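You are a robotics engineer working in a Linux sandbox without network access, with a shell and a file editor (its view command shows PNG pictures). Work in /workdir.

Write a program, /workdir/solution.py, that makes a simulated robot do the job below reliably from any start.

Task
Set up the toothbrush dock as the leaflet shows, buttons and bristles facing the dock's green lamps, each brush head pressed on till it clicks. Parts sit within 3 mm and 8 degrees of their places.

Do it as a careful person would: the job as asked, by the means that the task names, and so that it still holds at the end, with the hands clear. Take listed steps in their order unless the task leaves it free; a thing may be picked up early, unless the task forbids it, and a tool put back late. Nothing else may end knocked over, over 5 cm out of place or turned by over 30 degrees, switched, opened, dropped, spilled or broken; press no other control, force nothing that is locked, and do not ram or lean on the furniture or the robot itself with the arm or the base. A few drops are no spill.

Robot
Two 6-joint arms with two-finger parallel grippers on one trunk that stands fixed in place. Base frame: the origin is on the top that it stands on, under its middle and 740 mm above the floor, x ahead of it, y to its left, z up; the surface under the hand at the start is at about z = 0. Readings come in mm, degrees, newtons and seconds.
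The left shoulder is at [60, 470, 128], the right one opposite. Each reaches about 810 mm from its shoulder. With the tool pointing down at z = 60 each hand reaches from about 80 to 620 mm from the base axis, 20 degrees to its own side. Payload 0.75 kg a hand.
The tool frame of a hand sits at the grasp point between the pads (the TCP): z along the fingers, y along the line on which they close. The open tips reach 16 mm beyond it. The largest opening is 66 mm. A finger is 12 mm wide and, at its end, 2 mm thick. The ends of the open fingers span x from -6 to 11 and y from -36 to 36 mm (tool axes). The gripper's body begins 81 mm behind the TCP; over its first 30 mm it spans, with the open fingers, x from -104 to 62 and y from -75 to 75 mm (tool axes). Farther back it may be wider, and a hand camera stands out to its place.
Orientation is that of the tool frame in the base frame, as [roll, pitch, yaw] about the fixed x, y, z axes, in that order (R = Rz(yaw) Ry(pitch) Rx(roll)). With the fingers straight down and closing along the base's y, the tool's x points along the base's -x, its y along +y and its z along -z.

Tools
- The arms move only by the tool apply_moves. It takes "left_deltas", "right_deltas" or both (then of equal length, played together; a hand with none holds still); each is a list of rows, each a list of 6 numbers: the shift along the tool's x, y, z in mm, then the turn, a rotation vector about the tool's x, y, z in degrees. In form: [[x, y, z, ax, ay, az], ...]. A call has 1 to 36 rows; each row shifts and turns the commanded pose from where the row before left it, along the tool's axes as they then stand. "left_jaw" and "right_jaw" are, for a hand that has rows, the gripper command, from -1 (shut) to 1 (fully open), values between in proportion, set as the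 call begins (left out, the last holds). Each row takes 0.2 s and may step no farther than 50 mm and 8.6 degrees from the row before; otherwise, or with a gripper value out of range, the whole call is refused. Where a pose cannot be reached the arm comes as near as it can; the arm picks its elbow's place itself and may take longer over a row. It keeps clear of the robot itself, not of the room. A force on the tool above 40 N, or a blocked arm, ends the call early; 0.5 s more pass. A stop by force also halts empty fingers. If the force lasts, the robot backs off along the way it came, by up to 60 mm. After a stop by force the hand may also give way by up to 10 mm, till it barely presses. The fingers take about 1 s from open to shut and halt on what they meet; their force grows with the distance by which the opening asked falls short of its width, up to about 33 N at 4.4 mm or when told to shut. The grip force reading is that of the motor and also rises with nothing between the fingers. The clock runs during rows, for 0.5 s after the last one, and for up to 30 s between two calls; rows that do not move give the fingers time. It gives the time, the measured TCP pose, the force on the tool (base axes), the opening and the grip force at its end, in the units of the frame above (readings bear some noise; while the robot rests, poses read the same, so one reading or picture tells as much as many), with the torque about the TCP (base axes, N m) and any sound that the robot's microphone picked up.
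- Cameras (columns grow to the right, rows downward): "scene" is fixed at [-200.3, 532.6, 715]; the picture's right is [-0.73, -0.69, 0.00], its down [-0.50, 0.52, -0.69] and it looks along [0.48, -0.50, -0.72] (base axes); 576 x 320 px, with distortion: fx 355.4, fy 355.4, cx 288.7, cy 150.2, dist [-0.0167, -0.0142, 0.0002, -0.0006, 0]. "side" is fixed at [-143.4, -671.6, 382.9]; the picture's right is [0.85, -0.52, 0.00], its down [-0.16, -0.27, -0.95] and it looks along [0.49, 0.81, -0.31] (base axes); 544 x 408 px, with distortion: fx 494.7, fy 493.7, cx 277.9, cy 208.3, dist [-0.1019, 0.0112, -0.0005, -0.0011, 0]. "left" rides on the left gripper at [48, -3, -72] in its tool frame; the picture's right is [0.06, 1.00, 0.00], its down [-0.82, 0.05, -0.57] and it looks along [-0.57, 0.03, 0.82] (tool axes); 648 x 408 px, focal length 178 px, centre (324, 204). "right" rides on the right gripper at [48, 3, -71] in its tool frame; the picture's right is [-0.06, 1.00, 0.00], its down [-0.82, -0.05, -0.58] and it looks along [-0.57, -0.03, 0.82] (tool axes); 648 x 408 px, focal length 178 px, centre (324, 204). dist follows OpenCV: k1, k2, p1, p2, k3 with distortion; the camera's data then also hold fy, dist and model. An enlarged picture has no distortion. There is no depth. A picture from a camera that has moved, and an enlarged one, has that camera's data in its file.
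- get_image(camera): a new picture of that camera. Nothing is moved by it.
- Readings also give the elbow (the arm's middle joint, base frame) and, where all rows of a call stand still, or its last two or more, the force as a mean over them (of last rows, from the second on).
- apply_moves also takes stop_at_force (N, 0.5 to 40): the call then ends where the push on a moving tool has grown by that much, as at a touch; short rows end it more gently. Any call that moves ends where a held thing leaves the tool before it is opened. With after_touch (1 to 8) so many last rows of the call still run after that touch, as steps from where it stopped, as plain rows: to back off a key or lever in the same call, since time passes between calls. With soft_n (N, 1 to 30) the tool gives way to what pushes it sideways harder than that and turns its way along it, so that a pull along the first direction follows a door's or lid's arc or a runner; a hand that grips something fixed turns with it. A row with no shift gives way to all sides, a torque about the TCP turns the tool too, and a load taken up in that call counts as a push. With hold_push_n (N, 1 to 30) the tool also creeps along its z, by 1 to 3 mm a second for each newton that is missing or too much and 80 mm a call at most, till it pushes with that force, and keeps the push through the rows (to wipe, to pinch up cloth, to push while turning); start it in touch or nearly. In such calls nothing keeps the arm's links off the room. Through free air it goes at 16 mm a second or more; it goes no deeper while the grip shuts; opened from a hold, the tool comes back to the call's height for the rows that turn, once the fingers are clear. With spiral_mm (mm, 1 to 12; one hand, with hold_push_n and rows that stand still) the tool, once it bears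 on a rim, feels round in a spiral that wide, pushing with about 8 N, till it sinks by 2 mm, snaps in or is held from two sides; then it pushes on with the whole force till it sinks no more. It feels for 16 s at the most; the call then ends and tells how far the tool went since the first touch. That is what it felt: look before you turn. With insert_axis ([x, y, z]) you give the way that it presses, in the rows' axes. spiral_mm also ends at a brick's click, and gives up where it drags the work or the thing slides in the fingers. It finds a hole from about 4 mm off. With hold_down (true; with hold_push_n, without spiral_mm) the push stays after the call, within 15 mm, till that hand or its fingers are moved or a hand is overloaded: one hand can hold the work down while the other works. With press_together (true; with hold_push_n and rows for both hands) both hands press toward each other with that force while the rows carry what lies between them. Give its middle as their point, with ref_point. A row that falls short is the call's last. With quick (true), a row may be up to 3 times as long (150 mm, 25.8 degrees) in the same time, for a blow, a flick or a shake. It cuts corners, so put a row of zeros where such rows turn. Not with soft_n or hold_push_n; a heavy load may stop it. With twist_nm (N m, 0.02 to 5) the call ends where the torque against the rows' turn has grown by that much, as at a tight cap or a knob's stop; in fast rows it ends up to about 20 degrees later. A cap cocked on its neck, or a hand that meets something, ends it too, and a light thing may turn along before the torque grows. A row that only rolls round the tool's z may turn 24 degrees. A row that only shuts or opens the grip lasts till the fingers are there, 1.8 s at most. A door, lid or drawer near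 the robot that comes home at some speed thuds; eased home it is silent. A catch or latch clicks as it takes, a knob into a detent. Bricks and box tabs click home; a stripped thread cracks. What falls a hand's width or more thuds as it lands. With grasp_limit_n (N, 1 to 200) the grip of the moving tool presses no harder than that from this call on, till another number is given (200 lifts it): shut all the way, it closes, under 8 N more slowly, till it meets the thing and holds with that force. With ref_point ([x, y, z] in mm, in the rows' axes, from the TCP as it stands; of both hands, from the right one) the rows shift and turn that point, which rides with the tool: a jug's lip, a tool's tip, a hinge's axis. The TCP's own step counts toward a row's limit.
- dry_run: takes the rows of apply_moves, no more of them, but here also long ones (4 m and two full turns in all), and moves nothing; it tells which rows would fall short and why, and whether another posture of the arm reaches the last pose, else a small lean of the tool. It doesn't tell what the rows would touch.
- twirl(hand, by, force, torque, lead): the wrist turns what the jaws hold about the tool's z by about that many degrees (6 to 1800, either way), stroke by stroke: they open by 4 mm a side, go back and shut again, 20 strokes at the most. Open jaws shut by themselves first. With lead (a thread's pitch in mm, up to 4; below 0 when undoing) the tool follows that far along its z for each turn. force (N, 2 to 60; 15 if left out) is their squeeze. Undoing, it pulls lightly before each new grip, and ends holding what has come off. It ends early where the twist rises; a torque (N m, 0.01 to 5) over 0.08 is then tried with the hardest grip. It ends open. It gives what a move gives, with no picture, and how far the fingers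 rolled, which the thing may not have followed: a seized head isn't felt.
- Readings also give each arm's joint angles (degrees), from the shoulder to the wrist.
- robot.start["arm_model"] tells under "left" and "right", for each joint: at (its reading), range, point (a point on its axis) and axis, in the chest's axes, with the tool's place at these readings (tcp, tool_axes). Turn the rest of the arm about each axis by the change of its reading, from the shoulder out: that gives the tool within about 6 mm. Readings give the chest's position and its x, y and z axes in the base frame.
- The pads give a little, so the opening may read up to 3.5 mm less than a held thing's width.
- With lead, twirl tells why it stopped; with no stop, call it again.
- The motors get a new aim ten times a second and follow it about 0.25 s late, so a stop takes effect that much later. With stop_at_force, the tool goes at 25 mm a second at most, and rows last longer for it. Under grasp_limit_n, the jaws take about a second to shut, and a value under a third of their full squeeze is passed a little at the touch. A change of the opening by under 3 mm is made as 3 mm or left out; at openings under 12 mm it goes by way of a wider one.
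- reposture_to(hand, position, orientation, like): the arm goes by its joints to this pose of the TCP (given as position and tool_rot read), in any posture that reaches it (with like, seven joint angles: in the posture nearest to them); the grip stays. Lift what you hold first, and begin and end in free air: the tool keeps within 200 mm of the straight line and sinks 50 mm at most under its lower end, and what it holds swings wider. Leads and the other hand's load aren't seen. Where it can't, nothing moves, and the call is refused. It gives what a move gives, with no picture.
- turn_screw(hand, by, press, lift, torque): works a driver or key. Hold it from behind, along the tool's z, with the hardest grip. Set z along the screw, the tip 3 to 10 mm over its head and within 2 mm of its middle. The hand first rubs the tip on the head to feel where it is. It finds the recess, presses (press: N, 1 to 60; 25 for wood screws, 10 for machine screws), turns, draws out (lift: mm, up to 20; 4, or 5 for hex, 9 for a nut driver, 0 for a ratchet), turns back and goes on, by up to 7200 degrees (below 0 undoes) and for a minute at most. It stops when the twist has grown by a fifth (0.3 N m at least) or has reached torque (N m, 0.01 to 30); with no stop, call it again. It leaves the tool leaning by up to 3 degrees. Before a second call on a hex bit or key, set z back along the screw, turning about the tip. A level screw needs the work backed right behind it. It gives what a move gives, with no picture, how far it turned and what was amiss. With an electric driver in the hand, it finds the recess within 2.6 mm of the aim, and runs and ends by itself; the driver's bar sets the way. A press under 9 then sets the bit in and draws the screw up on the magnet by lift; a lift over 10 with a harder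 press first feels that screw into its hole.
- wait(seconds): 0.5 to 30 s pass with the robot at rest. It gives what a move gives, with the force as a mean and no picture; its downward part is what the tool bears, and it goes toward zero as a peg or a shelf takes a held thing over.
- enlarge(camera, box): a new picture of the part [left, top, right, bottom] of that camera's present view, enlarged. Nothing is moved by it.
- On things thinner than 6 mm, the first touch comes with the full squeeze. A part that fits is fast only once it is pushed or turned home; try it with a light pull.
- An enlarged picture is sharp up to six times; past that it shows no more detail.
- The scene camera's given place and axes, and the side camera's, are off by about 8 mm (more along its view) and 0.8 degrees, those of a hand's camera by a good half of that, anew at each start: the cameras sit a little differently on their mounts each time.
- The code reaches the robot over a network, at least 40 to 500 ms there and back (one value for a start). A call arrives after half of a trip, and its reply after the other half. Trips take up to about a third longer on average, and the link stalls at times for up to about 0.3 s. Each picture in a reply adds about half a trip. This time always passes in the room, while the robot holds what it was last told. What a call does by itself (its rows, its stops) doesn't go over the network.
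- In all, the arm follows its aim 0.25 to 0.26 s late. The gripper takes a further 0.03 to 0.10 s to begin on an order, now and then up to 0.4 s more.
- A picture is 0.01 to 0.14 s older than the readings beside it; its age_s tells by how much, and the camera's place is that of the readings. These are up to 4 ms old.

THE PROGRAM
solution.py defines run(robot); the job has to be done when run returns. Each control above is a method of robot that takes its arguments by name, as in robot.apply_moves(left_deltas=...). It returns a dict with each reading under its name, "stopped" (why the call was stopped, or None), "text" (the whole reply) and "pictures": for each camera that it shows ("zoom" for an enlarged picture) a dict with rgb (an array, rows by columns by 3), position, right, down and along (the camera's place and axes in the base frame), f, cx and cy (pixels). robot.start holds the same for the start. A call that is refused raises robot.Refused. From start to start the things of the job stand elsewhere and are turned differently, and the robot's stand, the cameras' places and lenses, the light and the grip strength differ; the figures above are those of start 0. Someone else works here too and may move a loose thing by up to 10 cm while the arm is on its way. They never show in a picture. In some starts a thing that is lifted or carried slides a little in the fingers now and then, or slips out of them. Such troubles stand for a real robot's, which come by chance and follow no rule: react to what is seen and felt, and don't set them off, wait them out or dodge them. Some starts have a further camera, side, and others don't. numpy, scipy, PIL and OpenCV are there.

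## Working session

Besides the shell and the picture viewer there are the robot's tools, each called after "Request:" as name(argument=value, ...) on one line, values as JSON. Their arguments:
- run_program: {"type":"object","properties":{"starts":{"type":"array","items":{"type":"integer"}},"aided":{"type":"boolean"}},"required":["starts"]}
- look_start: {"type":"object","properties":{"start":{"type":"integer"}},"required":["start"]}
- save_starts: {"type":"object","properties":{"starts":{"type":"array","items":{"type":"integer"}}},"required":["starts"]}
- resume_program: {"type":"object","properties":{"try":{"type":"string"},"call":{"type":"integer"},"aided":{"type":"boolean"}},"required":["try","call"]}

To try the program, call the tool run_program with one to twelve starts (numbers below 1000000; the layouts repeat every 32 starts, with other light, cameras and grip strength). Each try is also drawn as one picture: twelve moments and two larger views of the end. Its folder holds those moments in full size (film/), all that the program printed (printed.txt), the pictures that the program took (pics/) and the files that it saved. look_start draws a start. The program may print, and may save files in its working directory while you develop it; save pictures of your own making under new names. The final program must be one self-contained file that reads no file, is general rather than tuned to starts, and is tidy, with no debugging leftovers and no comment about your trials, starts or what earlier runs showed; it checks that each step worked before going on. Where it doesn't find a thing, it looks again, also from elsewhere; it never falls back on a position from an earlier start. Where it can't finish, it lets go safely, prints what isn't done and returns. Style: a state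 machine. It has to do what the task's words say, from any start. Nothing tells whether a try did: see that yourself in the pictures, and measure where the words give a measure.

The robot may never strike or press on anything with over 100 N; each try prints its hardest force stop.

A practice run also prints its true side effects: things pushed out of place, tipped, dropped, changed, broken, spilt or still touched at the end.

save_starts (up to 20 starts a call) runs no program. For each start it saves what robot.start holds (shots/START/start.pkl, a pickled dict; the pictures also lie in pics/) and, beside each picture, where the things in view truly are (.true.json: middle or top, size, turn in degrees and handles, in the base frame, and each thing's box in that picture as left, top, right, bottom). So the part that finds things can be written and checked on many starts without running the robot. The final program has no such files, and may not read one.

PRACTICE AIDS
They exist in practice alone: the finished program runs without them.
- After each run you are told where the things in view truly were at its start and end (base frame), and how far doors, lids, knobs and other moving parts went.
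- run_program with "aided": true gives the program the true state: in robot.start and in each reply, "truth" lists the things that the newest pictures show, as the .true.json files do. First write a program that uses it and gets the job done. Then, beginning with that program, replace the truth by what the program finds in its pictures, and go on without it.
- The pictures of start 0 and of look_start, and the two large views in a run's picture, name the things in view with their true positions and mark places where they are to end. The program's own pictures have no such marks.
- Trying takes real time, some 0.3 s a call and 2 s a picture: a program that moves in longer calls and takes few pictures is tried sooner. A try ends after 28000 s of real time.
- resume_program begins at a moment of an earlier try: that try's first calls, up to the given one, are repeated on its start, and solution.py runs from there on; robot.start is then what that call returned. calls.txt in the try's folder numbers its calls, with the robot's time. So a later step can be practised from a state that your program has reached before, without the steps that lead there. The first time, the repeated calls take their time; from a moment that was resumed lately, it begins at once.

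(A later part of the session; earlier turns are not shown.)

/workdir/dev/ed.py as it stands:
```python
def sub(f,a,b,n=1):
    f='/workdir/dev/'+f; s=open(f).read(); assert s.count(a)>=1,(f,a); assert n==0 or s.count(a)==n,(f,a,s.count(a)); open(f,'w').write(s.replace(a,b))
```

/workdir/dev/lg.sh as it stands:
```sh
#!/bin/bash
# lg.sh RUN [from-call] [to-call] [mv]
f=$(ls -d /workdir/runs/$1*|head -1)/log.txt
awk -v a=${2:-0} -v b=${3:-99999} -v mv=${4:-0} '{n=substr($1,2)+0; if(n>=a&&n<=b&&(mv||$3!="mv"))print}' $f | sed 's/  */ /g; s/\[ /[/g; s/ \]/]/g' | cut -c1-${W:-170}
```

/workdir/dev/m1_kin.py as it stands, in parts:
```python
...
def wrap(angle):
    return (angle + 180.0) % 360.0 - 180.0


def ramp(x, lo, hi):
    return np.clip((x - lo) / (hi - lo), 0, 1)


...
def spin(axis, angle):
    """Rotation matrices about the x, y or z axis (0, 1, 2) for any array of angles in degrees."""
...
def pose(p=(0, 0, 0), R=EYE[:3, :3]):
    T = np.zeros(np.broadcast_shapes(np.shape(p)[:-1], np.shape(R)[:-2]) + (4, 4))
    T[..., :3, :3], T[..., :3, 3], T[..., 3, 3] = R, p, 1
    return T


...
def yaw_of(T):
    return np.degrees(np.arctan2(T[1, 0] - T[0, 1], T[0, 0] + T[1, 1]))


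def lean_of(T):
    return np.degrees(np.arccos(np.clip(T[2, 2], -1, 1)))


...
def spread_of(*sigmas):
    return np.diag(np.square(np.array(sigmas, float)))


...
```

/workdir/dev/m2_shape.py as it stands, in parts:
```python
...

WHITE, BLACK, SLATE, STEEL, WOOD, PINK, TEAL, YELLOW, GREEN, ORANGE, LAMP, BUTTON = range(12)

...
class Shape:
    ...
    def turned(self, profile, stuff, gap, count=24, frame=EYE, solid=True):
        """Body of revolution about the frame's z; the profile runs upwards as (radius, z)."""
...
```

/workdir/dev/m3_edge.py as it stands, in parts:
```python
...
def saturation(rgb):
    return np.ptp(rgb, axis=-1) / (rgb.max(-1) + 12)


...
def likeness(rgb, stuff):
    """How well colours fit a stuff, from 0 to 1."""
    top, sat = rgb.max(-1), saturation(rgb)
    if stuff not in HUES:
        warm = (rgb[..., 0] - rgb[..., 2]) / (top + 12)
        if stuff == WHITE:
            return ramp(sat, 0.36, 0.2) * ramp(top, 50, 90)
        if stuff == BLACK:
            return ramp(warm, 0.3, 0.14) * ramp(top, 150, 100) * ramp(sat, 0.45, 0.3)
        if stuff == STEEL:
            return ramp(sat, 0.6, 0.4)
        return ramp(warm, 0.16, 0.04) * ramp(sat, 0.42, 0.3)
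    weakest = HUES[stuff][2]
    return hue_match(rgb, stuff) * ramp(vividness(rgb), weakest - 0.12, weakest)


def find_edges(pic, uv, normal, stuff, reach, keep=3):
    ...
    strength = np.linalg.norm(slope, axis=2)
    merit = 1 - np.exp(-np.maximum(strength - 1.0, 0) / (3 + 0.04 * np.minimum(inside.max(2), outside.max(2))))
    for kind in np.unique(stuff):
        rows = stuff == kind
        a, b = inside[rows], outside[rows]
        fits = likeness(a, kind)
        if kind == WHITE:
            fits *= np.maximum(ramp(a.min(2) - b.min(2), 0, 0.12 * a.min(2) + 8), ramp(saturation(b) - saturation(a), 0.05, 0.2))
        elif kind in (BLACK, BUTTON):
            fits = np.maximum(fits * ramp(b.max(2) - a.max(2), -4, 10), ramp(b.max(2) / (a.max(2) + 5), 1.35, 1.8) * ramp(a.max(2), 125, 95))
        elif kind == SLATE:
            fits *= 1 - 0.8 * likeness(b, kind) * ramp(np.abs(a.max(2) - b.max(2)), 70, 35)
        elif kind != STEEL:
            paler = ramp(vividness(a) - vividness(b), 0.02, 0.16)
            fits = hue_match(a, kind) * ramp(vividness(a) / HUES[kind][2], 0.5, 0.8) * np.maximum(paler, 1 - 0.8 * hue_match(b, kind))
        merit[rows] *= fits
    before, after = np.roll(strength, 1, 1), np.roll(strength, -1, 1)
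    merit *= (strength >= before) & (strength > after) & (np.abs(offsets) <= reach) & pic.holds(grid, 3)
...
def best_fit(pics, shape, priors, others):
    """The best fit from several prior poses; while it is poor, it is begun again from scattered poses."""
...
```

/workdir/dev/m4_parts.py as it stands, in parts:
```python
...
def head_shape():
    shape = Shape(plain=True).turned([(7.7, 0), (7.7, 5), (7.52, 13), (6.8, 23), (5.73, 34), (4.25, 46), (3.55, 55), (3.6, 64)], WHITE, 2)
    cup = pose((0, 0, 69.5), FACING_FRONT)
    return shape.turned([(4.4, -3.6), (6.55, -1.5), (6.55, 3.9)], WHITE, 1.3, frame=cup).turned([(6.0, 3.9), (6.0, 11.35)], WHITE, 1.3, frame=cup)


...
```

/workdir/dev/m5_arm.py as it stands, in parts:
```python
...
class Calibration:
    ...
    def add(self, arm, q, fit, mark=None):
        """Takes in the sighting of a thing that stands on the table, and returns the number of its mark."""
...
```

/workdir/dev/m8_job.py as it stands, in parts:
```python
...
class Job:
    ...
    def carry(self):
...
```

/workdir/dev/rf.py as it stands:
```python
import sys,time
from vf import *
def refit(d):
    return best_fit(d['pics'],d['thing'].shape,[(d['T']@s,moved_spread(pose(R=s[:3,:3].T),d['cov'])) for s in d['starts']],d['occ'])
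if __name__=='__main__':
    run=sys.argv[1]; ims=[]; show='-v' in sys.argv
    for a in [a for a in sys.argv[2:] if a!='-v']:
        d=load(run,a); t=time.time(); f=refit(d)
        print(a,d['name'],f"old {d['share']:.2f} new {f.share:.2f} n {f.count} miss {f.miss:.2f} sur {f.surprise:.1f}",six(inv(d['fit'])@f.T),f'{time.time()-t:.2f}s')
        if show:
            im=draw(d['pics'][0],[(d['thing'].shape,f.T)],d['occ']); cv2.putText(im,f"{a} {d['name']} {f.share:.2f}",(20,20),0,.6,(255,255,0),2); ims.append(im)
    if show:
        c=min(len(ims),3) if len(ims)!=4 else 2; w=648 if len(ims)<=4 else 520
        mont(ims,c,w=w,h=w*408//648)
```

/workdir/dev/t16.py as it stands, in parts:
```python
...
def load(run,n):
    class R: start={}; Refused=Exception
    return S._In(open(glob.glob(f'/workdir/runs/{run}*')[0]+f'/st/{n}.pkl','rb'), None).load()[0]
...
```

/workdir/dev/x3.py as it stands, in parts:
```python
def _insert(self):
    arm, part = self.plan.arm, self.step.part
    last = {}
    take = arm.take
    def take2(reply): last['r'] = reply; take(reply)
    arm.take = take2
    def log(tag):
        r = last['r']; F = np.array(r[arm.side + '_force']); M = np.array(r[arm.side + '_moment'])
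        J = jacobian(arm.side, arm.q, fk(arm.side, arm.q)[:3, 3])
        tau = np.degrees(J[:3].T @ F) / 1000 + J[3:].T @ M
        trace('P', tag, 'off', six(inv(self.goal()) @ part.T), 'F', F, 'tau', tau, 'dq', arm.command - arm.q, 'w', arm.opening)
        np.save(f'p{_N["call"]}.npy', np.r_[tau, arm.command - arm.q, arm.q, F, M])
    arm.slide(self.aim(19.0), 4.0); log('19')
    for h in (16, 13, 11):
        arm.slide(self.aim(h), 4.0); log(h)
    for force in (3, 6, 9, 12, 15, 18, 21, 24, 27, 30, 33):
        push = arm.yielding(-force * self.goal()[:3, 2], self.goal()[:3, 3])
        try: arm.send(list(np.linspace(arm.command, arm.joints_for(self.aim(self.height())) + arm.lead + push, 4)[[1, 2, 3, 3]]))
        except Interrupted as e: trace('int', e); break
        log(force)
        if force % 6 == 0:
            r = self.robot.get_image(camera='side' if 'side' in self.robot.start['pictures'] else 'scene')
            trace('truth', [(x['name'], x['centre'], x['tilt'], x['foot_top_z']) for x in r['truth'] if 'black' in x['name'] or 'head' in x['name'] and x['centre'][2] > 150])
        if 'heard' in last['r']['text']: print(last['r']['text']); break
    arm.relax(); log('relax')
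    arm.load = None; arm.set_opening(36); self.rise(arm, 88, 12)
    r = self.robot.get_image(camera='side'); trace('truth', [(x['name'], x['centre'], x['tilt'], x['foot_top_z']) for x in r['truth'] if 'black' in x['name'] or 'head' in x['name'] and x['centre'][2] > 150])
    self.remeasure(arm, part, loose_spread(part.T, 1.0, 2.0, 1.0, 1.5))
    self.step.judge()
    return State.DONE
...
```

```bash
cd /workdir/dev; W=200 ./lg.sh 021_start7 320 361 | sed 's/foot_top_z/z/; s/miss.*moved/mv/' | grep -v settle | cut -c1-150; grep -A16 BUG ../runs/021_start7/log.txt | cut -c1-160 | grep -v '\^'
```

```text
[320 t578] fit 101 brush head 1 l share 0.45 n 44 mv [0.08 -0.12 -0.12 -0.08 0. 0.23] true [385.0, 152.0, 260.0] 44 tilt=2 z=[221.0, 298.0]
[320 t578] fit 102 brush head 1 l share 0.55 n 56 mv [0.61 2.61 -3.46 1.12 6.61 0.38] true [385.0, 152.0, 260.0] 44 tilt=2 z=[221.0, 298.0]
[321 t578] fit 103 black handle l share 0.67 n 84 mv [0.88 -1.59 -0.3 -0.45 0.02 0.03] true [385.0, 149.0, 116.0] 28 tilt=0 z=[28.0, 203.0]
[327 t587] fit 104 brush head 1 l share 0.49 n 51 mv [-0. -0.25 -0.06 -0.2 0.15 0.11] true [385.0, 145.0, 246.0] 44 tilt=7 z=[207.0, 285.0]
[327 t587] fit 105 brush head 1 l share 0.46 n 47 mv [0.94 -0.44 -0.17 -0.43 -0.6 1.63] true [385.0, 145.0, 246.0] 44 tilt=7 z=[207.0, 285.0]
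[327 t587] INTERRUPTED the part doesn't show in the fingers
[327 t587] STATE RECOVER brush head 1 real 324 cpu 32
[328 t590] STATE CARRY brush head 1 real 325 cpu 32
[329 t591] STATE ALIGN brush head 1 real 326 cpu 32
[329 t591] peek [126, 138, 119, 147, 117, 66, 111, 140, 138, 47, 134, 101, 75, 18, 70, 153, 188] 0
[330 t591] fit 106 brush head 1 l share 0.50 n 52 mv [-0.47 -0.42 -0.13 -0.33 0.66 0.25] true [386.0, 145.0, 264.0] 44 tilt=6 z=[225.0, 303.0]
[331 t591] fit 107 black handle l share 0.71 n 87 mv [1.31 0.56 -0.43 0.16 -0.26 -0.05] true [385.0, 149.0, 116.0] 28 tilt=0 z=[28.0, 203.0]
[335 t597] fit 108 brush head 1 l share 0.45 n 47 mv [0.03 0.01 -0.08 -0.02 -0. 0.01] true [385.0, 145.0, 245.0] 44 tilt=7 z=[206.0, 284.0]
[335 t597] fit 109 brush head 1 l share 0.51 n 48 mv [3.6 -0.19 -5.96 0.73 -14.32 -0.4] true [385.0, 145.0, 245.0] 44 tilt=7 z=[206.0, 284.0]
[336 t597] fit 110 black handle l share 0.67 n 73 mv [0.08 0.29 -0.05 0.06 -0.1 -0.02] true [385.0, 149.0, 116.0] 28 tilt=0 z=[28.0, 203.0]
[336 t597] align 0 [3.48 0.1 -6.09 0.99 -14.14 -0.26]
[339 t602] fit 111 brush head 1 l share 0.55 n 44 mv [0.45 -0.3 0.03 0.27 0.3 0.18] true [391.0, 151.0, 252.0] 44 tilt=7 z=[213.0, 291.0]
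[340 t602] fit 112 black handle l share 0.48 n 46 mv [0.37 -0.8 0.01 0.09 0.15 -0.07] true [385.0, 149.0, 116.0] 28 tilt=0 z=[28.0, 203.0]
[340 t602] fit 113 black handle l share 0.72 n 72 mv [7.14 -2.83 -0.34 -0.83 -3.29 -0.4] true [385.0, 149.0, 116.0] 28 tilt=0 z=[28.0, 203.0]
[340 t602] align 1 [3.91 -0.21 0.44 1.28 3.35 0.69]
[342 t605] fit 114 brush head 1 l share 0.48 n 39 mv [-0.61 -0.04 -0.81 0.14 -0.12 0.04] true [385.0, 147.0, 253.0] 44 tilt=4 z=[214.0, 291.0]
[342 t605] fit 115 brush head 1 l share 0.54 n 43 mv [1.51 -0.15 -4.99 -0.04 3.56 1.18] true [385.0, 147.0, 253.0] 44 tilt=4 z=[214.0, 291.0]
[343 t605] fit 116 black handle l share 0.54 n 50 mv [3.07 0.06 0.07 0.37 -0.2 -0.01] true [385.0, 149.0, 116.0] 28 tilt=0 z=[28.0, 203.0]
[343 t605] align 2 [-1.19 0.9 -3.96 -0.32 3.84 1.45]
[346 t610] fit 117 brush head 1 l share 0.42 n 32 mv [0.11 -0.03 -0.81 0.08 -0.64 -0.05] true [384.0, 144.0, 257.0] 42 tilt=2 z=[218.0, 295.0]
[346 t610] fit 118 brush head 1 l share 0.62 n 48 mv [-1.26 -1.24 1.24 -2.62 11.85 -2.23] true [384.0, 144.0, 257.0] 42 tilt=2 z=[218.0, 295.0]
[347 t610] fit 119 black handle l share 0.48 n 39 mv [-1.13 -0.22 -0.06 -0.54 0.11 -0.07] true [385.0, 149.0, 116.0] 28 tilt=0 z=[28.0, 203.0]
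[347 t610] fit 120 black handle l share 0.50 n 51 mv [-2.2 -0.05 0.06 -0.82 -0.5 0.17] true [385.0, 149.0, 116.0] 28 tilt=0 z=[28.0, 203.0]
[347 t610] align 3 [1.94 -3.49 1.54 -1.54 12.49 -2.26]
[347 t610] STATE INSERT brush head 1 real 350 cpu 34
[348 t614] insert 19.2 18.13 [0. -0.4 1.] [0.18 -0.18 -0.02 -0.36 -0.63 -0.16]
[348 t614] STATE PRESS brush head 1 real 353 cpu 34
[350 t618] press 4 [0.21 -0.14 14.75 -0.27 -0.14 -0.01] [1.3 -1.1 4.6] False
[351 t619] press 7 [0.33 0.54 14.68 -0.07 -0.14 0.02] [0. 0.1 4.4] False
[352 t621] press 10 [1.03 0.83 14.37 -0.06 0.16 0.23] [-0.3 -0.2 8.6] False
[353 t622] press 13 [0.75 1.65 11.34 0.14 0.15 0.24] [0. -2. 9.5] False
[354 t624] press 16 [1.62 3.93 0.41 1.72 0.25 0.34] [0.5 -0.6 1.3] False
[355 t626] press 19 [1.03 2.31 -8.51 1.24 0.43 0.43] [-1.1 -0.8 12.] False
[355 t626] STATE RELEASE brush head 1 real 365 cpu 34
[357 t629] TEXT heard: thud
[358 t631] STATE CHECK brush head 1 real 369 cpu 34
[359 t631] fit 121 brush head 1 l share 0.28 n 24 mv [-0.77 4.4 -0.23 0.93 -0.01 0.1] true [333.0, 128.0, 42.0] 141 tilt=80 z=[25.0, 60.0]
[359 t631] fit 122 brush head 1 l share 0.29 n 25 mv [-2.24 4.59 -0.34 1.17 0.8 0.11] true [333.0, 128.0, 42.0] 141 tilt=80 z=[25.0, 60.0]
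[360 t631] fit 123 brush head 1 l share 0.32 n 30 mv [-5.3 4.5 0.27 1.07 0.08 6.84] true [333.0, 128.0, 42.0] 141 tilt=80 z=[25.0, 60.0]
[360 t631] fit 124 brush head 1 l share 0.31 n 24 mv [-6.03 4.97 5.4 4.75 -4.76 -15.34] true [333.0, 128.0, 42.0] 141 tilt=80 z=[25.0, 60.0]
[360 t631] LOST brush head 1
[360 t631] STATE RECOVER brush head 1 real 371 cpu 35
[361 t634] STATE SURVEY brush head 1 real 372 cpu 35
[591 t1141] BUG Traceback (most recent call last):
  File "solution.py", line 1535, in run
    state = getattr(self, state.name.lower())()
  File "solution.py", line 1815, in pick
    self.remeasure(arm, part, loose_spread(part.T, 2.5, 3, 0.5, 0.6))
  File "solution.py", line 1733, in remeasure
    if not (self.eyes.measure(arm, thing, cov, focus) or self.eyes.measure(arm, thing, cov + loose_spread(thing.T, 6, 6))):
  File "solution.py", line 1363, in measure
    fit = self.fit([pic], thing, thing.T, cov) or self.fit([pic], thing, thing.T, 5 * cov)
  File "solution.py", line 1355, in fit
    fit = best_fit(pics, thing.shape, [(T @ start, moved_spread(pose(R=start[:3, :3].T), cov)) for start in starts], others)
  File "solution.py", line 497, in best_fit
    steps = np.random.default_rng(0).multivariate_normal(np.zeros(6), cov, 4)
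  File "numpy/random/_generator.pyx", line 3918, in numpy.random._generator.Generator.multivariate_normal
```

```bash
cd /workdir/dev; python3 vf.py 021_start0 118r 124r 147r 141r 142 146 && cp /tmp/a.png /tmp/b.png
```

```text
(no output)
```

View /tmp/b.png

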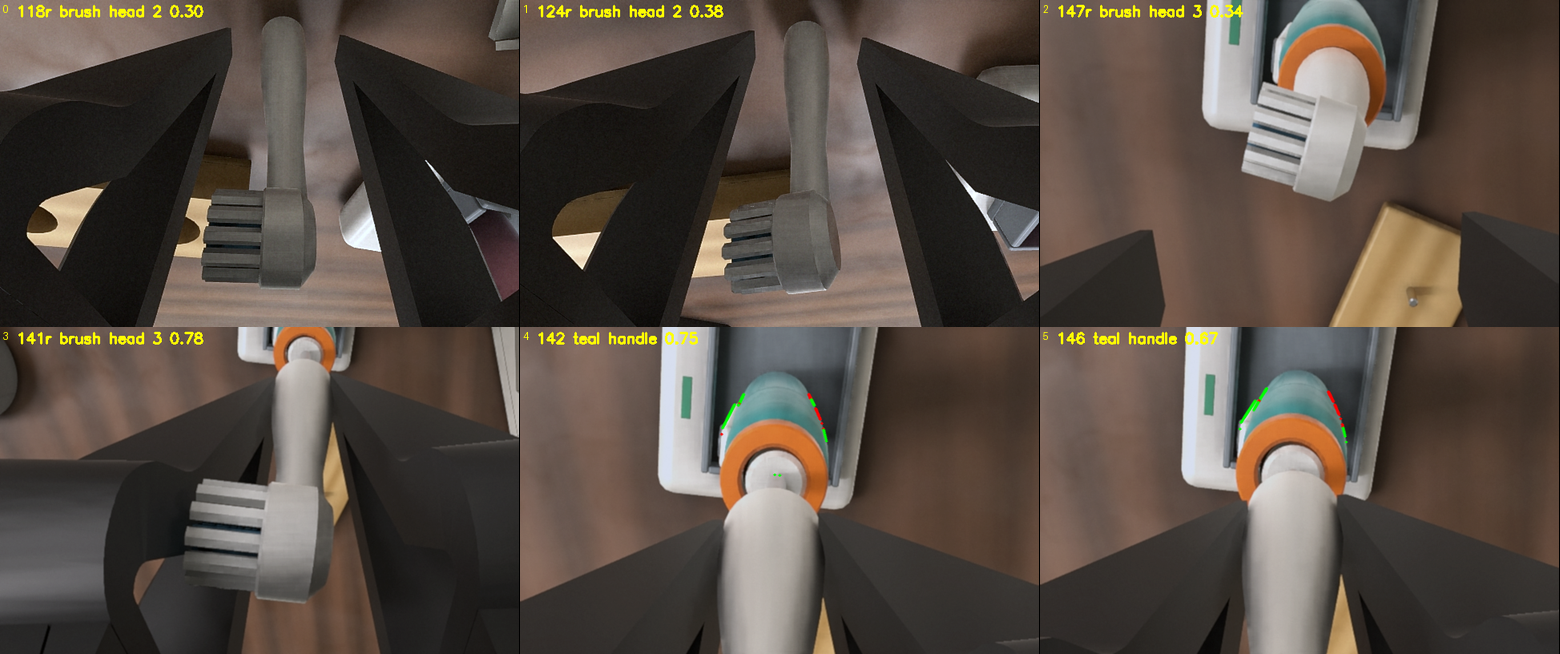

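```bash
cd /workdir/dev; W=200 ./lg.sh 021_start7 90 330 | grep "black handle" | sed 's/foot_top_z/z/; s/miss.*moved/mv/' | cut -c1-150; W=200 ./lg.sh 021_start7 588 591 1 | cut -c1-200
```

```text
[106 t210] PLAN black handle left cost 2.8 lean 0 q [4. -4. 115. -1. 67. -38.] spot None
[106 t210] STATE PICK black handle real 113 cpu 19
[108 t214] fit 33 black handle l share 0.66 n 134 mv [-0.46 0.74 0.16 0.48 0.09 0.68] true [381.0, 485.0, 93.0] -101 tilt=0 z=[5.0, 180.0]
[112 t220] fit 34 black handle l share 0.76 n 157 mv [-0.29 -0.14 0.36 0.12 0.12 0.11] true [381.0, 485.0, 93.0] -101 tilt=0 z=[5.0, 180.0]
[115 t225] fit 35 black handle l share 0.57 n 122 mv [-0.02 0.44 -0.44 0.14 -0.06 0.19] true [379.0, 485.0, 143.0] -101 tilt=0 z=[55.0, 230.0]
[115 t225] STATE CARRY black handle real 121 cpu 19
[117 t235] STATE ALIGN black handle real 127 cpu 19
[118 t235] fit 36 black handle l share 0.64 n 138 mv [0.54 -1.15 -0. -0.45 -0.22 -0.07] true [382.0, 149.0, 161.0] 28 tilt=1 z=[73.0, 249.0]
[123 t241] fit 38 black handle l share 0.65 n 140 mv [0.05 0.13 0. 0.04 -0.03 0.01] true [385.0, 150.0, 135.0] 28 tilt=0 z=[47.0, 222.0]
[127 t245] fit 40 black handle l share 0.65 n 140 mv [-0.03 0.09 0.01 0.03 0.01 0.02] true [385.0, 150.0, 135.0] 28 tilt=0 z=[47.0, 222.0]
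[128 t245] STATE INSERT black handle real 136 cpu 20
[130 t249] STATE RELEASE black handle real 138 cpu 20
[133 t255] STATE CHECK black handle real 140 cpu 20
[134 t255] fit 42 black handle l share 0.82 n 169 mv [-0.72 2. -0.65 0.88 0.13 0.01] true [385.0, 149.0, 116.0] 28 tilt=0 z=[28.0, 203.0]
[134 t255] judge black handle [-0.47 1.85 -1.26 0.72 0.09 0.03] True
[134 t255] STATE CHOOSE black handle real 141 cpu 21
[215 t399] fit 68 black handle l share 0.64 n 96 mv [-0.1 -0.08 0.25 -0.06 -0.06 -0.08] true [385.0, 149.0, 116.0] 28 tilt=0 z=[28.0, 203.0]
[219 t403] fit 70 black handle l share 0.62 n 93 mv [0.59 -0.26 -0.14 -0.25 -0.03 0.01] true [385.0, 149.0, 116.0] 28 tilt=0 z=[28.0, 203.0]
[321 t578] fit 103 black handle l share 0.67 n 84 mv [0.88 -1.59 -0.3 -0.45 0.02 0.03] true [385.0, 149.0, 116.0] 28 tilt=0 z=[28.0, 203.0]
[588 t1131] fit 207 green ring l share 0.97 n 35 miss 0.24 sur 0.2 f 1041 moved [0.26 -0.08 0.07 0.1 -0.11 0.] true [384.0, 149.0, 173.0] 130 tilt=0 foot_top_z=[168.0, 177.0]
[588 t1131] judge green ring [-0.06 0.2 0.64 -0.32 0.23 0.18] True
[588 t1131] STATE CHOOSE green ring real 623 cpu 85
[588 t1131] PLAN brush head 2 left cost 3.9 lean 10 q [-63. 52. 43. -4. 72. -166.] spot None
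[588 t1131] STATE PICK brush head 2 real 623 cpu 85
[589 t1140] mv l 41 [350. -51. 150.] err [-2.43 3.44 -1.68 -0.52 -2.16 -29.46] F [-1. 4. -2.] w 36.0 
[590 t1141] mv l 41 [334. -76. 123.] err [0.1 -2.84 5.34 -0.43 -2.12 0.25] F [-1. 2. -0.] w 36.0 
[591 t1141] BUG Traceback (most recent call last):
[591 t1141] STATE RECOVER brush head 2 real 627 cpu 85
[591 t1141] STATE CHOOSE brush head 2 real 627 cpu 85
[591 t1141] PLAN brush head 2 left cost 5.4 lean 20 q [-60. 46. 57. -14. 58. -139.] spot None
[591 t1141] STATE PICK brush head 2 real 627 cpu 85
```

```bash
cd /workdir/dev; cat > p3.py <<'E'
from ed import sub
sub('m2_shape.py','WHITE, BLACK, SLATE, STEEL, WOOD, PINK, TEAL, YELLOW, GREEN, ORANGE, LAMP, BUTTON = range(12)','WHITE, BLACK, SLATE, STEEL, WOOD, PINK, TEAL, YELLOW, GREEN, ORANGE, LAMP, BUTTON, SHADED = range(13)')
sub('m3_edge.py','''        if stuff == BLACK:
            return ramp(warm''','''        if stuff == SHADED:
            return ramp(sat, 0.36, 0.2) * ramp(top, 15, 35)
        if stuff == BLACK:
            return ramp(warm''')
sub('m3_edge.py','''        elif kind in (BLACK, BUTTON):
''','''        elif kind == SHADED:
            contrast = np.log((a.mean(2) + 10) / (b.mean(2) + 10))
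            fits *= np.maximum(np.maximum(ramp(contrast, 0, 0.15), 0.7 * ramp(-contrast, 0.1, 0.5)), ramp(saturation(b) - saturation(a), 0.05, 0.2))
        elif kind in (BLACK, BUTTON):
''')
sub('m4_parts.py','''(3.6, 64)], WHITE, 2)''','''(3.6, 64)], SHADED, 2)''')
sub('m4_parts.py','''(6.55, 3.9)], WHITE, 1.3, frame=cup).turned([(6.0, 3.9), (6.0, 11.35)], WHITE, 1.3, frame=cup)''','''(6.55, 3.9)], SHADED, 1.3, frame=cup).turned([(6.0, 3.9), (6.0, 11.35)], SHADED, 1.3, frame=cup)''')
E
python3 p3.py; cat > ds.py <<'E'
import re,glob,numpy as np
def fits(run, name=''):
    """(n, call, name, state, true centre, true yaw, tilt, held)"""
    out=[]; state=''; held=False
    for l in open(glob.glob(f'/workdir/runs/{run}*')[0]+'/log.txt'):
        m=re.match(r'\[(\d+) t\d+\] STATE (\w+)',l)
        if m:
            state=m[2]
            if state in('RELEASE','CHOOSE'): held=False
        if '] grip ' in l: held=True
        m=re.match(r'\[(\d+) t\d+\]  fit (\d+) (.*?) [lr] share (\S+) .*true \[(.*?)\] (\S+) tilt=(\d+)',l)
        if m and name in m[3]: out.append(dict(n=int(m[2]),call=int(m[1]),name=m[3],share=float(m[4]),state=state,c=np.array(eval('['+m[5]+']')),yaw=float(m[6]),tilt=int(m[7]),held=held,run=run))
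    return out
E
cat > t17.py <<'E'
from rf import *
import ds
rows=[]
for run in ('019','021_start0','021_start4','021_start5','021_start7'):
    seen=set()
    for f in ds.fits(run,'head'):
        if f['call'] in seen or f['tilt']>30 or (run=='019' and f['call']>420): continue
        seen.add(f['call']); d=load(run,f['n'])
        if np.linalg.norm(carry(d['fit'],d['thing'].middle)-f['c'])>20: continue
        T=d['T']; T=T@pose(R=spin(2,wrap(f['yaw']-yaw_of(T))))
        g=best_fit(d['pics'],d['thing'].shape,[(T,spread_of(1.5,1.5,3,3,3,2))],d['occ'])
        rows.append((run,f['n'],g.T))
        print(run[-1],f['n'],f['state'][:5],'H' if f['held'] else '-',f"old {f['share']:.2f} new {g.share:.2f} miss {g.miss:.2f} sur {g.surprise:.1f} yawerr {wrap(yaw_of(g.T)-f['yaw']):.1f} tilt {lean_of(g.T):.1f}/{f['tilt']} dz {carry(g.T,(0,0,38.2))[2]-f['c'][2]:.1f}",end=' | ' if len(rows)%2 else '\n')
pickle.dump(rows,open('heads.pkl','wb'))
E
python3 t17.py
```

```text
9 24 SURVE - old 0.74 new 0.74 miss 0.41 sur 0.8 yawerr -0.4 tilt 0.5/0 dz 1.3 | 9 25 SURVE - old 0.76 new 0.76 miss 0.41 sur 1.0 yawerr -0.3 tilt 0.2/0 dz 1.5
9 26 SURVE - old 0.77 new 0.74 miss 0.43 sur 1.0 yawerr -0.3 tilt 0.3/0 dz 1.3 | 9 122 PICK - old 0.89 new 0.91 miss 0.41 sur 0.7 yawerr -0.1 tilt 0.1/0 dz 2.9
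9 123 PICK - old 0.88 new 0.90 miss 0.37 sur 0.5 yawerr -0.4 tilt 0.1/0 dz 1.8 | 9 124 PICK H old 0.71 new 0.88 miss 0.47 sur 0.3 yawerr -0.0 tilt 0.5/1 dz 1.1
9 125 ALIGN H old 0.78 new 0.88 miss 0.43 sur 0.8 yawerr -0.1 tilt 0.7/0 dz 1.2 | 9 127 ALIGN H old 0.64 new 0.89 miss 0.40 sur 0.2 yawerr -0.4 tilt 1.3/1 dz 1.0
9 128 ALIGN H old 0.64 new 0.89 miss 0.42 sur 0.2 yawerr -0.4 tilt 1.3/1 dz 1.1 | 9 129 ALIGN H old 0.74 new 0.94 miss 0.39 sur 0.5 yawerr -0.7 tilt 0.7/1 dz 1.8
9 132 ALIGN H old 0.53 new 0.91 miss 0.47 sur 0.9 yawerr -0.0 tilt 2.7/2 dz 1.1 | 9 133 ALIGN H old 0.57 new 0.95 miss 0.45 sur 0.9 yawerr -0.3 tilt 2.4/2 dz 1.5
9 134 ALIGN H old 0.70 new 0.93 miss 0.43 sur 0.8 yawerr -0.5 tilt 1.4/1 dz 1.2 | 0 24 SURVE - old 0.76 new 0.76 miss 0.51 sur 1.0 yawerr -0.4 tilt 0.5/0 dz 1.4
0 25 SURVE - old 0.79 new 0.75 miss 0.41 sur 1.0 yawerr -0.3 tilt 0.4/0 dz 1.2 | 0 26 SURVE - old 0.78 new 0.77 miss 0.38 sur 1.1 yawerr -0.2 tilt 0.3/0 dz 1.2
0 98 PICK - old 0.98 new 0.98 miss 0.51 sur 0.5 yawerr 0.1 tilt 0.1/0 dz 2.6 | 0 99 PICK - old 0.90 new 0.90 miss 0.36 sur 0.4 yawerr -0.2 tilt 0.1/0 dz 1.6
0 100 PICK H old 0.60 new 0.96 miss 0.42 sur 0.5 yawerr 0.5 tilt 0.2/0 dz 1.5 | 0 101 ALIGN H old 0.67 new 0.90 miss 0.52 sur 0.4 yawerr -0.7 tilt 0.5/0 dz 1.6
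0 103 ALIGN H old 0.66 new 0.90 miss 0.39 sur 0.2 yawerr -0.3 tilt 1.6/1 dz 1.4 | 0 104 ALIGN H old 0.64 new 0.89 miss 0.45 sur 0.1 yawerr -0.2 tilt 1.8/2 dz 0.8
0 105 CHECK - old 0.84 new 0.84 miss 0.43 sur 1.5 yawerr -0.7 tilt 0.5/1 dz 2.9 | 0 106 PICK - old 0.98 new 0.97 miss 0.20 sur 1.1 yawerr -0.3 tilt 0.2/0 dz 1.8
0 107 PICK - old 0.62 new 0.97 miss 0.54 sur 0.4 yawerr -0.3 tilt 0.2/0 dz 1.0 | 0 108 PICK - old 0.55 new 0.94 miss 0.51 sur 0.7 yawerr -0.2 tilt 0.2/0 dz 1.1
0 109 PICK H old 0.34 new 0.95 miss 0.47 sur 0.9 yawerr -0.3 tilt 1.2/1 dz 0.6 | 0 111 ALIGN H old 0.23 new 0.90 miss 0.57 sur 0.9 yawerr 0.0 tilt 1.4/2 dz 1.2
0 113 ALIGN H old 0.25 new 0.95 miss 0.57 sur 0.9 yawerr -0.1 tilt 0.6/1 dz 0.4 | 0 115 SET_D H old 0.50 new 0.94 miss 0.60 sur 0.9 yawerr 0.6 tilt 0.3/1 dz 1.2
0 116 CHECK - old 0.98 new 0.99 miss 0.26 sur 0.4 yawerr -0.5 tilt 0.1/0 dz 1.9 | 0 117 PICK - old 1.00 new 1.00 miss 0.29 sur 0.7 yawerr -0.2 tilt 0.2/0 dz 2.4
0 118 PICK - old 0.30 new 0.76 miss 0.51 sur 0.4 yawerr 0.2 tilt 0.2/0 dz 1.3 | 0 120 PICK - old 0.37 new 0.77 miss 0.51 sur 0.4 yawerr 0.2 tilt 0.2/0 dz 1.3
0 122 SURVE - old 1.00 new 1.00 miss 0.23 sur 1.2 yawerr 0.1 tilt 0.2/0 dz 1.8 | 0 123 PICK - old 0.99 new 0.99 miss 0.42 sur 1.0 yawerr -0.7 tilt 0.2/0 dz 1.9
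0 124 PICK - old 0.38 new 0.90 miss 0.69 sur 0.3 yawerr -0.1 tilt 0.3/0 dz 1.3 | 0 126 PICK - old 0.38 new 0.91 miss 0.72 sur 0.7 yawerr -1.3 tilt 0.3/0 dz 1.4
0 128 SURVE - old 1.00 new 1.00 miss 0.23 sur 1.2 yawerr 0.1 tilt 0.2/0 dz 1.9 | 0 129 PICK - old 0.98 new 0.98 miss 0.36 sur 0.7 yawerr -0.3 tilt 0.1/0 dz 1.6
0 130 PICK - old 0.94 new 0.96 miss 0.46 sur 0.5 yawerr -0.8 tilt 0.1/0 dz 1.3 | 0 131 PICK H old 0.83 new 0.96 miss 0.43 sur 0.3 yawerr -0.4 tilt 0.9/1 dz 1.0
0 132 ALIGN H old 0.43 new 0.90 miss 0.54 sur 0.1 yawerr -0.1 tilt 0.3/1 dz 1.2 | 0 135 ALIGN H old 0.55 new 0.91 miss 0.51 sur 3.3 yawerr -0.1 tilt 6.3/7 dz 0.3
0 137 CHECK - old 0.81 new 0.99 miss 0.44 sur 2.5 yawerr -0.4 tilt 0.7/1 dz 1.6 | 0 138 PICK - old 0.99 new 0.99 miss 0.35 sur 1.5 yawerr -0.6 tilt 0.1/0 dz 1.5
0 139 PICK - old 0.94 new 0.94 miss 0.43 sur 0.5 yawerr -0.5 tilt 0.0/0 dz 0.6 | 0 140 PICK H old 0.79 new 0.93 miss 0.48 sur 0.3 yawerr 0.6 tilt 0.5/1 dz 0.5
0 141 ALIGN H old 0.78 new 0.86 miss 0.41 sur 0.1 yawerr 0.1 tilt 0.9/1 dz 0.8 | 0 143 ALIGN H old 0.78 new 0.85 miss 0.59 sur 0.3 yawerr -0.5 tilt 0.1/0 dz 1.0
0 145 ALIGN H old 0.79 new 0.84 miss 0.57 sur 0.5 yawerr -1.0 tilt 0.1/0 dz 0.8 | 0 147 CHECK - old 0.34 new 0.76 miss 0.41 sur 1.9 yawerr 0.0 tilt 6.8/0 dz 3.4
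0 149 PICK - old 0.89 new 0.93 miss 0.38 sur 1.6 yawerr 0.8 tilt 0.4/0 dz 2.3 | 0 150 PICK - old 0.91 new 0.94 miss 0.48 sur 0.4 yawerr 0.0 tilt 0.4/0 dz 1.5
0 151 CHECK - old 0.43 new 0.68 miss 0.53 sur 3.7 yawerr 0.2 tilt 8.4/0 dz 2.7 | 0 158 VERIF - old 0.62 new 0.61 miss 0.35 sur 0.4 yawerr 0.2 tilt 0.4/0 dz 2.2
4 24 SURVE - old 1.00 new 0.99 miss 0.30 sur 1.8 yawerr 0.2 tilt 0.1/0 dz 2.1 | 4 25 SURVE - old 1.00 new 1.00 miss 0.47 sur 1.4 yawerr -0.1 tilt 0.1/0 dz 3.0
4 26 SURVE - old 1.00 new 1.00 miss 0.39 sur 1.1 yawerr 0.1 tilt 0.1/0 dz 2.9 | 4 104 PICK - old 1.00 new 1.00 miss 0.21 sur 0.6 yawerr -0.3 tilt 0.1/0 dz 2.2
4 105 PICK - old 0.57 new 0.93 miss 0.61 sur 0.6 yawerr -0.4 tilt 0.0/0 dz 1.0 | 4 106 PICK H old 0.22 new 0.91 miss 0.46 sur 1.0 yawerr -0.3 tilt 1.6/1 dz 0.9
4 108 ALIGN H old 0.24 new 0.97 miss 0.63 sur 1.2 yawerr -0.3 tilt 1.9/2 dz 0.9 | 4 110 ALIGN H old 0.33 new 0.97 miss 0.61 sur 1.2 yawerr 0.2 tilt 1.6/1 dz 1.1
4 112 SET_D H old 0.48 new 0.91 miss 0.46 sur 1.5 yawerr -0.8 tilt 1.1/1 dz 1.4 | 4 114 SET_D H old 0.45 new 0.89 miss 0.43 sur 1.5 yawerr -0.7 tilt 1.3/1 dz 1.4
4 116 SET_D H old 0.44 new 0.89 miss 0.47 sur 1.6 yawerr -1.3 tilt 1.5/1 dz 0.9 | 4 118 SET_D H old 0.45 new 0.90 miss 0.44 sur 1.6 yawerr -1.1 tilt 1.6/1 dz 1.4
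4 120 SET_D H old 0.43 new 0.90 miss 0.45 sur 1.5 yawerr -0.7 tilt 1.5/1 dz 1.1 | 4 122 SET_D H old 0.45 new 0.91 miss 0.48 sur 1.5 yawerr -0.7 tilt 1.6/1 dz 1.2
4 124 SET_D H old 0.44 new 0.94 miss 0.47 sur 1.5 yawerr -0.6 tilt 1.4/1 dz 0.7 | 4 126 SET_D H old 0.45 new 0.92 miss 0.48 sur 1.5 yawerr -0.6 tilt 1.5/1 dz 0.7
5 22 SURVE - old 0.99 new 0.99 miss 0.27 sur 1.3 yawerr -0.1 tilt 0.4/0 dz 3.4 | 5 23 SURVE - old 0.98 new 0.98 miss 0.24 sur 1.4 yawerr -0.1 tilt 0.4/0 dz 3.4
5 24 SURVE - old 0.97 new 0.97 miss 0.22 sur 1.4 yawerr -0.1 tilt 0.4/0 dz 3.3 | 5 87 PICK - old 0.98 new 0.93 miss 0.28 sur 0.8 yawerr -0.5 tilt 0.4/0 dz 2.8
5 88 PICK - old 0.79 new 0.88 miss 0.69 sur 0.3 yawerr 0.1 tilt 0.4/0 dz 2.2 | 5 89 PICK H old 0.51 new 0.84 miss 0.60 sur 0.6 yawerr 0.6 tilt 0.4/1 dz 1.4
5 90 SET_D H old 0.86 new 0.89 miss 0.57 sur 0.1 yawerr 0.2 tilt 0.6/0 dz 1.5 | 5 91 CHECK - old 1.00 new 1.00 miss 0.30 sur 0.9 yawerr -0.6 tilt 0.2/0 dz 2.3
5 92 PICK - old 1.00 new 1.00 miss 0.29 sur 1.6 yawerr -0.2 tilt 0.2/0 dz 2.8 | 5 93 PICK - old 0.93 new 0.94 miss 0.34 sur 0.6 yawerr -0.1 tilt 0.2/0 dz 2.0
5 94 PICK H old 0.44 new 0.83 miss 0.57 sur 0.6 yawerr 0.8 tilt 0.4/1 dz 2.0 | 5 96 ALIGN H old 0.34 new 0.90 miss 0.52 sur 0.7 yawerr -0.4 tilt 2.0/2 dz 1.9
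5 98 ALIGN H old 0.29 new 0.91 miss 0.55 sur 0.7 yawerr 0.1 tilt 2.0/2 dz 1.4 | 5 100 SET_D H old 0.35 new 0.89 miss 0.58 sur 0.7 yawerr 0.2 tilt 1.9/2 dz 1.2
5 102 CHECK - old 0.55 new 1.00 miss 0.36 sur 3.3 yawerr -0.9 tilt 0.5/0 dz 2.3 | 5 103 PICK - old 0.59 new 0.99 miss 0.41 sur 3.2 yawerr -0.5 tilt 0.4/0 dz 2.2
5 104 PICK - old 0.66 new 0.89 miss 0.38 sur 3.1 yawerr -0.9 tilt 0.4/0 dz 1.4 | 5 105 PICK - old 0.65 new 0.95 miss 0.39 sur 3.7 yawerr -0.8 tilt 0.3/0 dz 1.6
5 106 PICK H old 0.49 new 0.86 miss 0.55 sur 2.6 yawerr -0.5 tilt 0.7/1 dz 0.9 | 5 108 ALIGN H old 0.49 new 0.59 miss 0.76 sur 1.2 yawerr 1.8 tilt 1.1/1 dz -9.7
5 111 ALIGN H old 0.51 new 0.59 miss 0.67 sur 1.2 yawerr 2.1 tilt 0.4/1 dz -10.1 | 5 113 ALIGN H old 0.43 new 0.54 miss 0.78 sur 1.0 yawerr 1.9 tilt 0.6/1 dz -11.2
5 115 ALIGN H old 0.49 new 0.61 miss 0.71 sur 0.8 yawerr -0.3 tilt 0.4/1 dz -11.6 | 5 117 ALIGN H old 0.55 new 0.64 miss 0.64 sur 3.9 yawerr 1.7 tilt 0.4/1 dz -0.6
5 119 ALIGN H old 0.49 new 0.63 miss 0.70 sur 2.9 yawerr 0.3 tilt 1.2/2 dz -4.4 | 5 121 SET_D H old 0.60 new 0.58 miss 0.75 sur 0.9 yawerr 1.3 tilt 0.4/2 dz -9.2
5 122 CHECK - old 0.48 new 0.96 miss 0.46 sur 3.4 yawerr 0.3 tilt 0.5/0 dz 2.6 | 5 124 PICK - old 0.58 new 1.00 miss 0.38 sur 1.3 yawerr -0.2 tilt 0.4/0 dz 2.4
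5 125 PICK - old 0.72 new 0.98 miss 0.38 sur 0.6 yawerr -0.0 tilt 0.4/0 dz 1.5 | 5 126 PICK H old 0.60 new 0.85 miss 0.54 sur 0.4 yawerr 0.3 tilt 0.9/1 dz 0.8
5 127 ALIGN H old 0.41 new 0.93 miss 0.47 sur 1.2 yawerr -0.1 tilt 3.1/3 dz 1.1 | 5 129 ALIGN H old 0.43 new 0.95 miss 0.51 sur 1.2 yawerr -0.1 tilt 3.4/3 dz 1.5
5 131 SET_D H old 0.49 new 0.96 miss 0.48 sur 1.4 yawerr -0.5 tilt 3.7/3 dz 1.1 | 5 133 SET_D H old 0.48 new 0.94 miss 0.51 sur 1.3 yawerr 0.0 tilt 3.6/3 dz 0.8
5 135 SET_D H old 0.46 new 0.94 miss 0.51 sur 1.3 yawerr -0.5 tilt 3.6/3 dz 0.7 | 7 22 SURVE - old 0.98 new 0.98 miss 0.35 sur 1.3 yawerr 0.2 tilt 0.2/0 dz 3.8
7 23 SURVE - old 1.00 new 1.00 miss 0.30 sur 1.4 yawerr 0.6 tilt 0.0/0 dz 2.7 | 7 24 SURVE - old 1.00 new 0.99 miss 0.26 sur 1.4 yawerr 0.5 tilt 0.1/0 dz 3.0
7 93 PICK - old 0.89 new 0.90 miss 0.44 sur 0.5 yawerr 0.4 tilt 0.3/0 dz 3.1 | 7 94 PICK - old 0.83 new 0.90 miss 0.61 sur 0.5 yawerr 0.1 tilt 0.4/0 dz 2.4
7 95 PICK H old 0.51 new 0.87 miss 0.55 sur 0.1 yawerr 0.0 tilt 0.5/1 dz 1.7 | 7 96 SET_D H old 0.66 new 0.89 miss 0.56 sur 0.5 yawerr -0.4 tilt 2.2/2 dz 1.2
7 97 CHECK - old 0.97 new 0.97 miss 0.27 sur 0.4 yawerr 0.1 tilt 0.3/0 dz 1.9 | 7 98 PICK - old 0.97 new 0.98 miss 0.37 sur 1.5 yawerr 0.6 tilt 0.2/0 dz 2.4
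7 99 PICK - old 0.94 new 0.97 miss 0.50 sur 0.4 yawerr -0.1 tilt 0.2/0 dz 1.5 | 7 100 PICK H old 0.67 new 0.89 miss 0.55 sur 0.4 yawerr 0.7 tilt 0.4/1 dz 1.1
7 101 ALIGN H old 0.45 new 0.86 miss 0.62 sur 0.4 yawerr 0.7 tilt 1.7/2 dz 0.3 | 7 104 ALIGN H old 0.49 new 0.86 miss 0.58 sur 3.0 yawerr 0.4 tilt 6.5/7 dz 0.5
7 106 ALIGN H old 0.50 new 0.85 miss 0.57 sur 3.0 yawerr 0.1 tilt 6.4/6 dz 0.8 | 7 108 ALIGN H old 0.45 new 0.81 miss 0.61 sur 2.6 yawerr -0.9 tilt 5.3/7 dz 0.8
7 111 ALIGN H old 0.55 new 0.62 miss 0.65 sur 1.8 yawerr 0.3 tilt 2.9/7 dz -12.1 | 7 114 ALIGN H old 0.48 new 0.58 miss 0.65 sur 0.8 yawerr -0.2 tilt 3.3/4 dz -11.0
7 117 ALIGN H old 0.42 new 0.60 miss 0.77 sur 1.2 yawerr 0.5 tilt 4.3/2 dz -17.0 | 7 208 PICK - old 0.98 new 0.97 miss 0.41 sur 2.6 yawerr 0.6 tilt 0.6/0 dz -1.8
7 209 PICK - old 0.78 new 0.80 miss 0.43 sur 2.6 yawerr 0.8 tilt 0.3/0 dz 1.4 | 7 210 PICK - old 0.83 new 0.79 miss 0.52 sur 0.5 yawerr 1.0 tilt 0.3/0 dz 1.5
7 211 PICK - old 0.80 new 0.79 miss 0.34 sur 0.4 yawerr 0.8 tilt 0.3/0 dz 1.5 | 7 212 PICK H old 0.71 new 0.85 miss 0.62 sur 0.3 yawerr 0.4 tilt 0.9/1 dz 1.7
7 213 ALIGN H old 0.72 new 0.78 miss 0.74 sur 0.2 yawerr 0.3 tilt 0.4/0 dz 0.7 | 7 215 ALIGN H old 0.74 new 0.86 miss 0.66 sur 0.5 yawerr 1.0 tilt 0.4/0 dz 1.1
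7 216 ALIGN H old 0.68 new 0.85 miss 0.62 sur 0.1 yawerr 0.0 tilt 0.2/0 dz 0.7 | 7 217 CHECK - old 0.55 new 0.59 miss 0.58 sur 3.6 yawerr -3.0 tilt 1.5/1 dz -0.4
7 218 PICK - old 0.96 new 0.97 miss 0.38 sur 1.9 yawerr 0.0 tilt 0.2/0 dz 1.6 | 7 219 PICK - old 0.52 new 0.92 miss 0.48 sur 0.5 yawerr -0.0 tilt 0.2/0 dz 0.8
7 220 PICK H old 0.39 new 0.92 miss 0.48 sur 0.5 yawerr 0.4 tilt 1.5/0 dz 0.9 | 7 222 ALIGN H old 0.16 new 0.90 miss 0.62 sur 0.5 yawerr 0.5 tilt 2.0/1 dz -0.2
7 224 ALIGN H old 0.19 new 0.91 miss 0.59 sur 0.5 yawerr 0.5 tilt 1.7/0 dz -0.0 | 7 226 SET_D H old 0.28 new 0.92 miss 0.53 sur 0.5 yawerr 0.2 tilt 1.3/1 dz 0.4
7 228 SET_D H old 0.29 new 0.91 miss 0.55 sur 0.5 yawerr 0.0 tilt 1.2/0 dz -0.7 | 7 230 SET_D H old 0.27 new 0.92 miss 0.56 sur 0.5 yawerr 0.2 tilt 1.3/1 dz -0.6
7 232 SET_D H old 0.29 new 0.91 miss 0.54 sur 0.5 yawerr 0.2 tilt 1.3/0 dz -0.2 | 7 234 SET_D H old 0.28 new 0.89 miss 0.51 sur 0.5 yawerr 0.1 tilt 1.2/0 dz 0.1
7 236 SET_D H old 0.26 new 0.91 miss 0.51 sur 0.5 yawerr 0.1 tilt 1.1/0 dz -0.4 | 7 238 SET_D H old 0.22 new 0.91 miss 0.52 sur 0.5 yawerr 0.1 tilt 1.2/0 dz 0.1
7 240 SET_D H old 0.24 new 0.91 miss 0.54 sur 0.5 yawerr -0.0 tilt 1.3/0 dz -0.4 | 
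```

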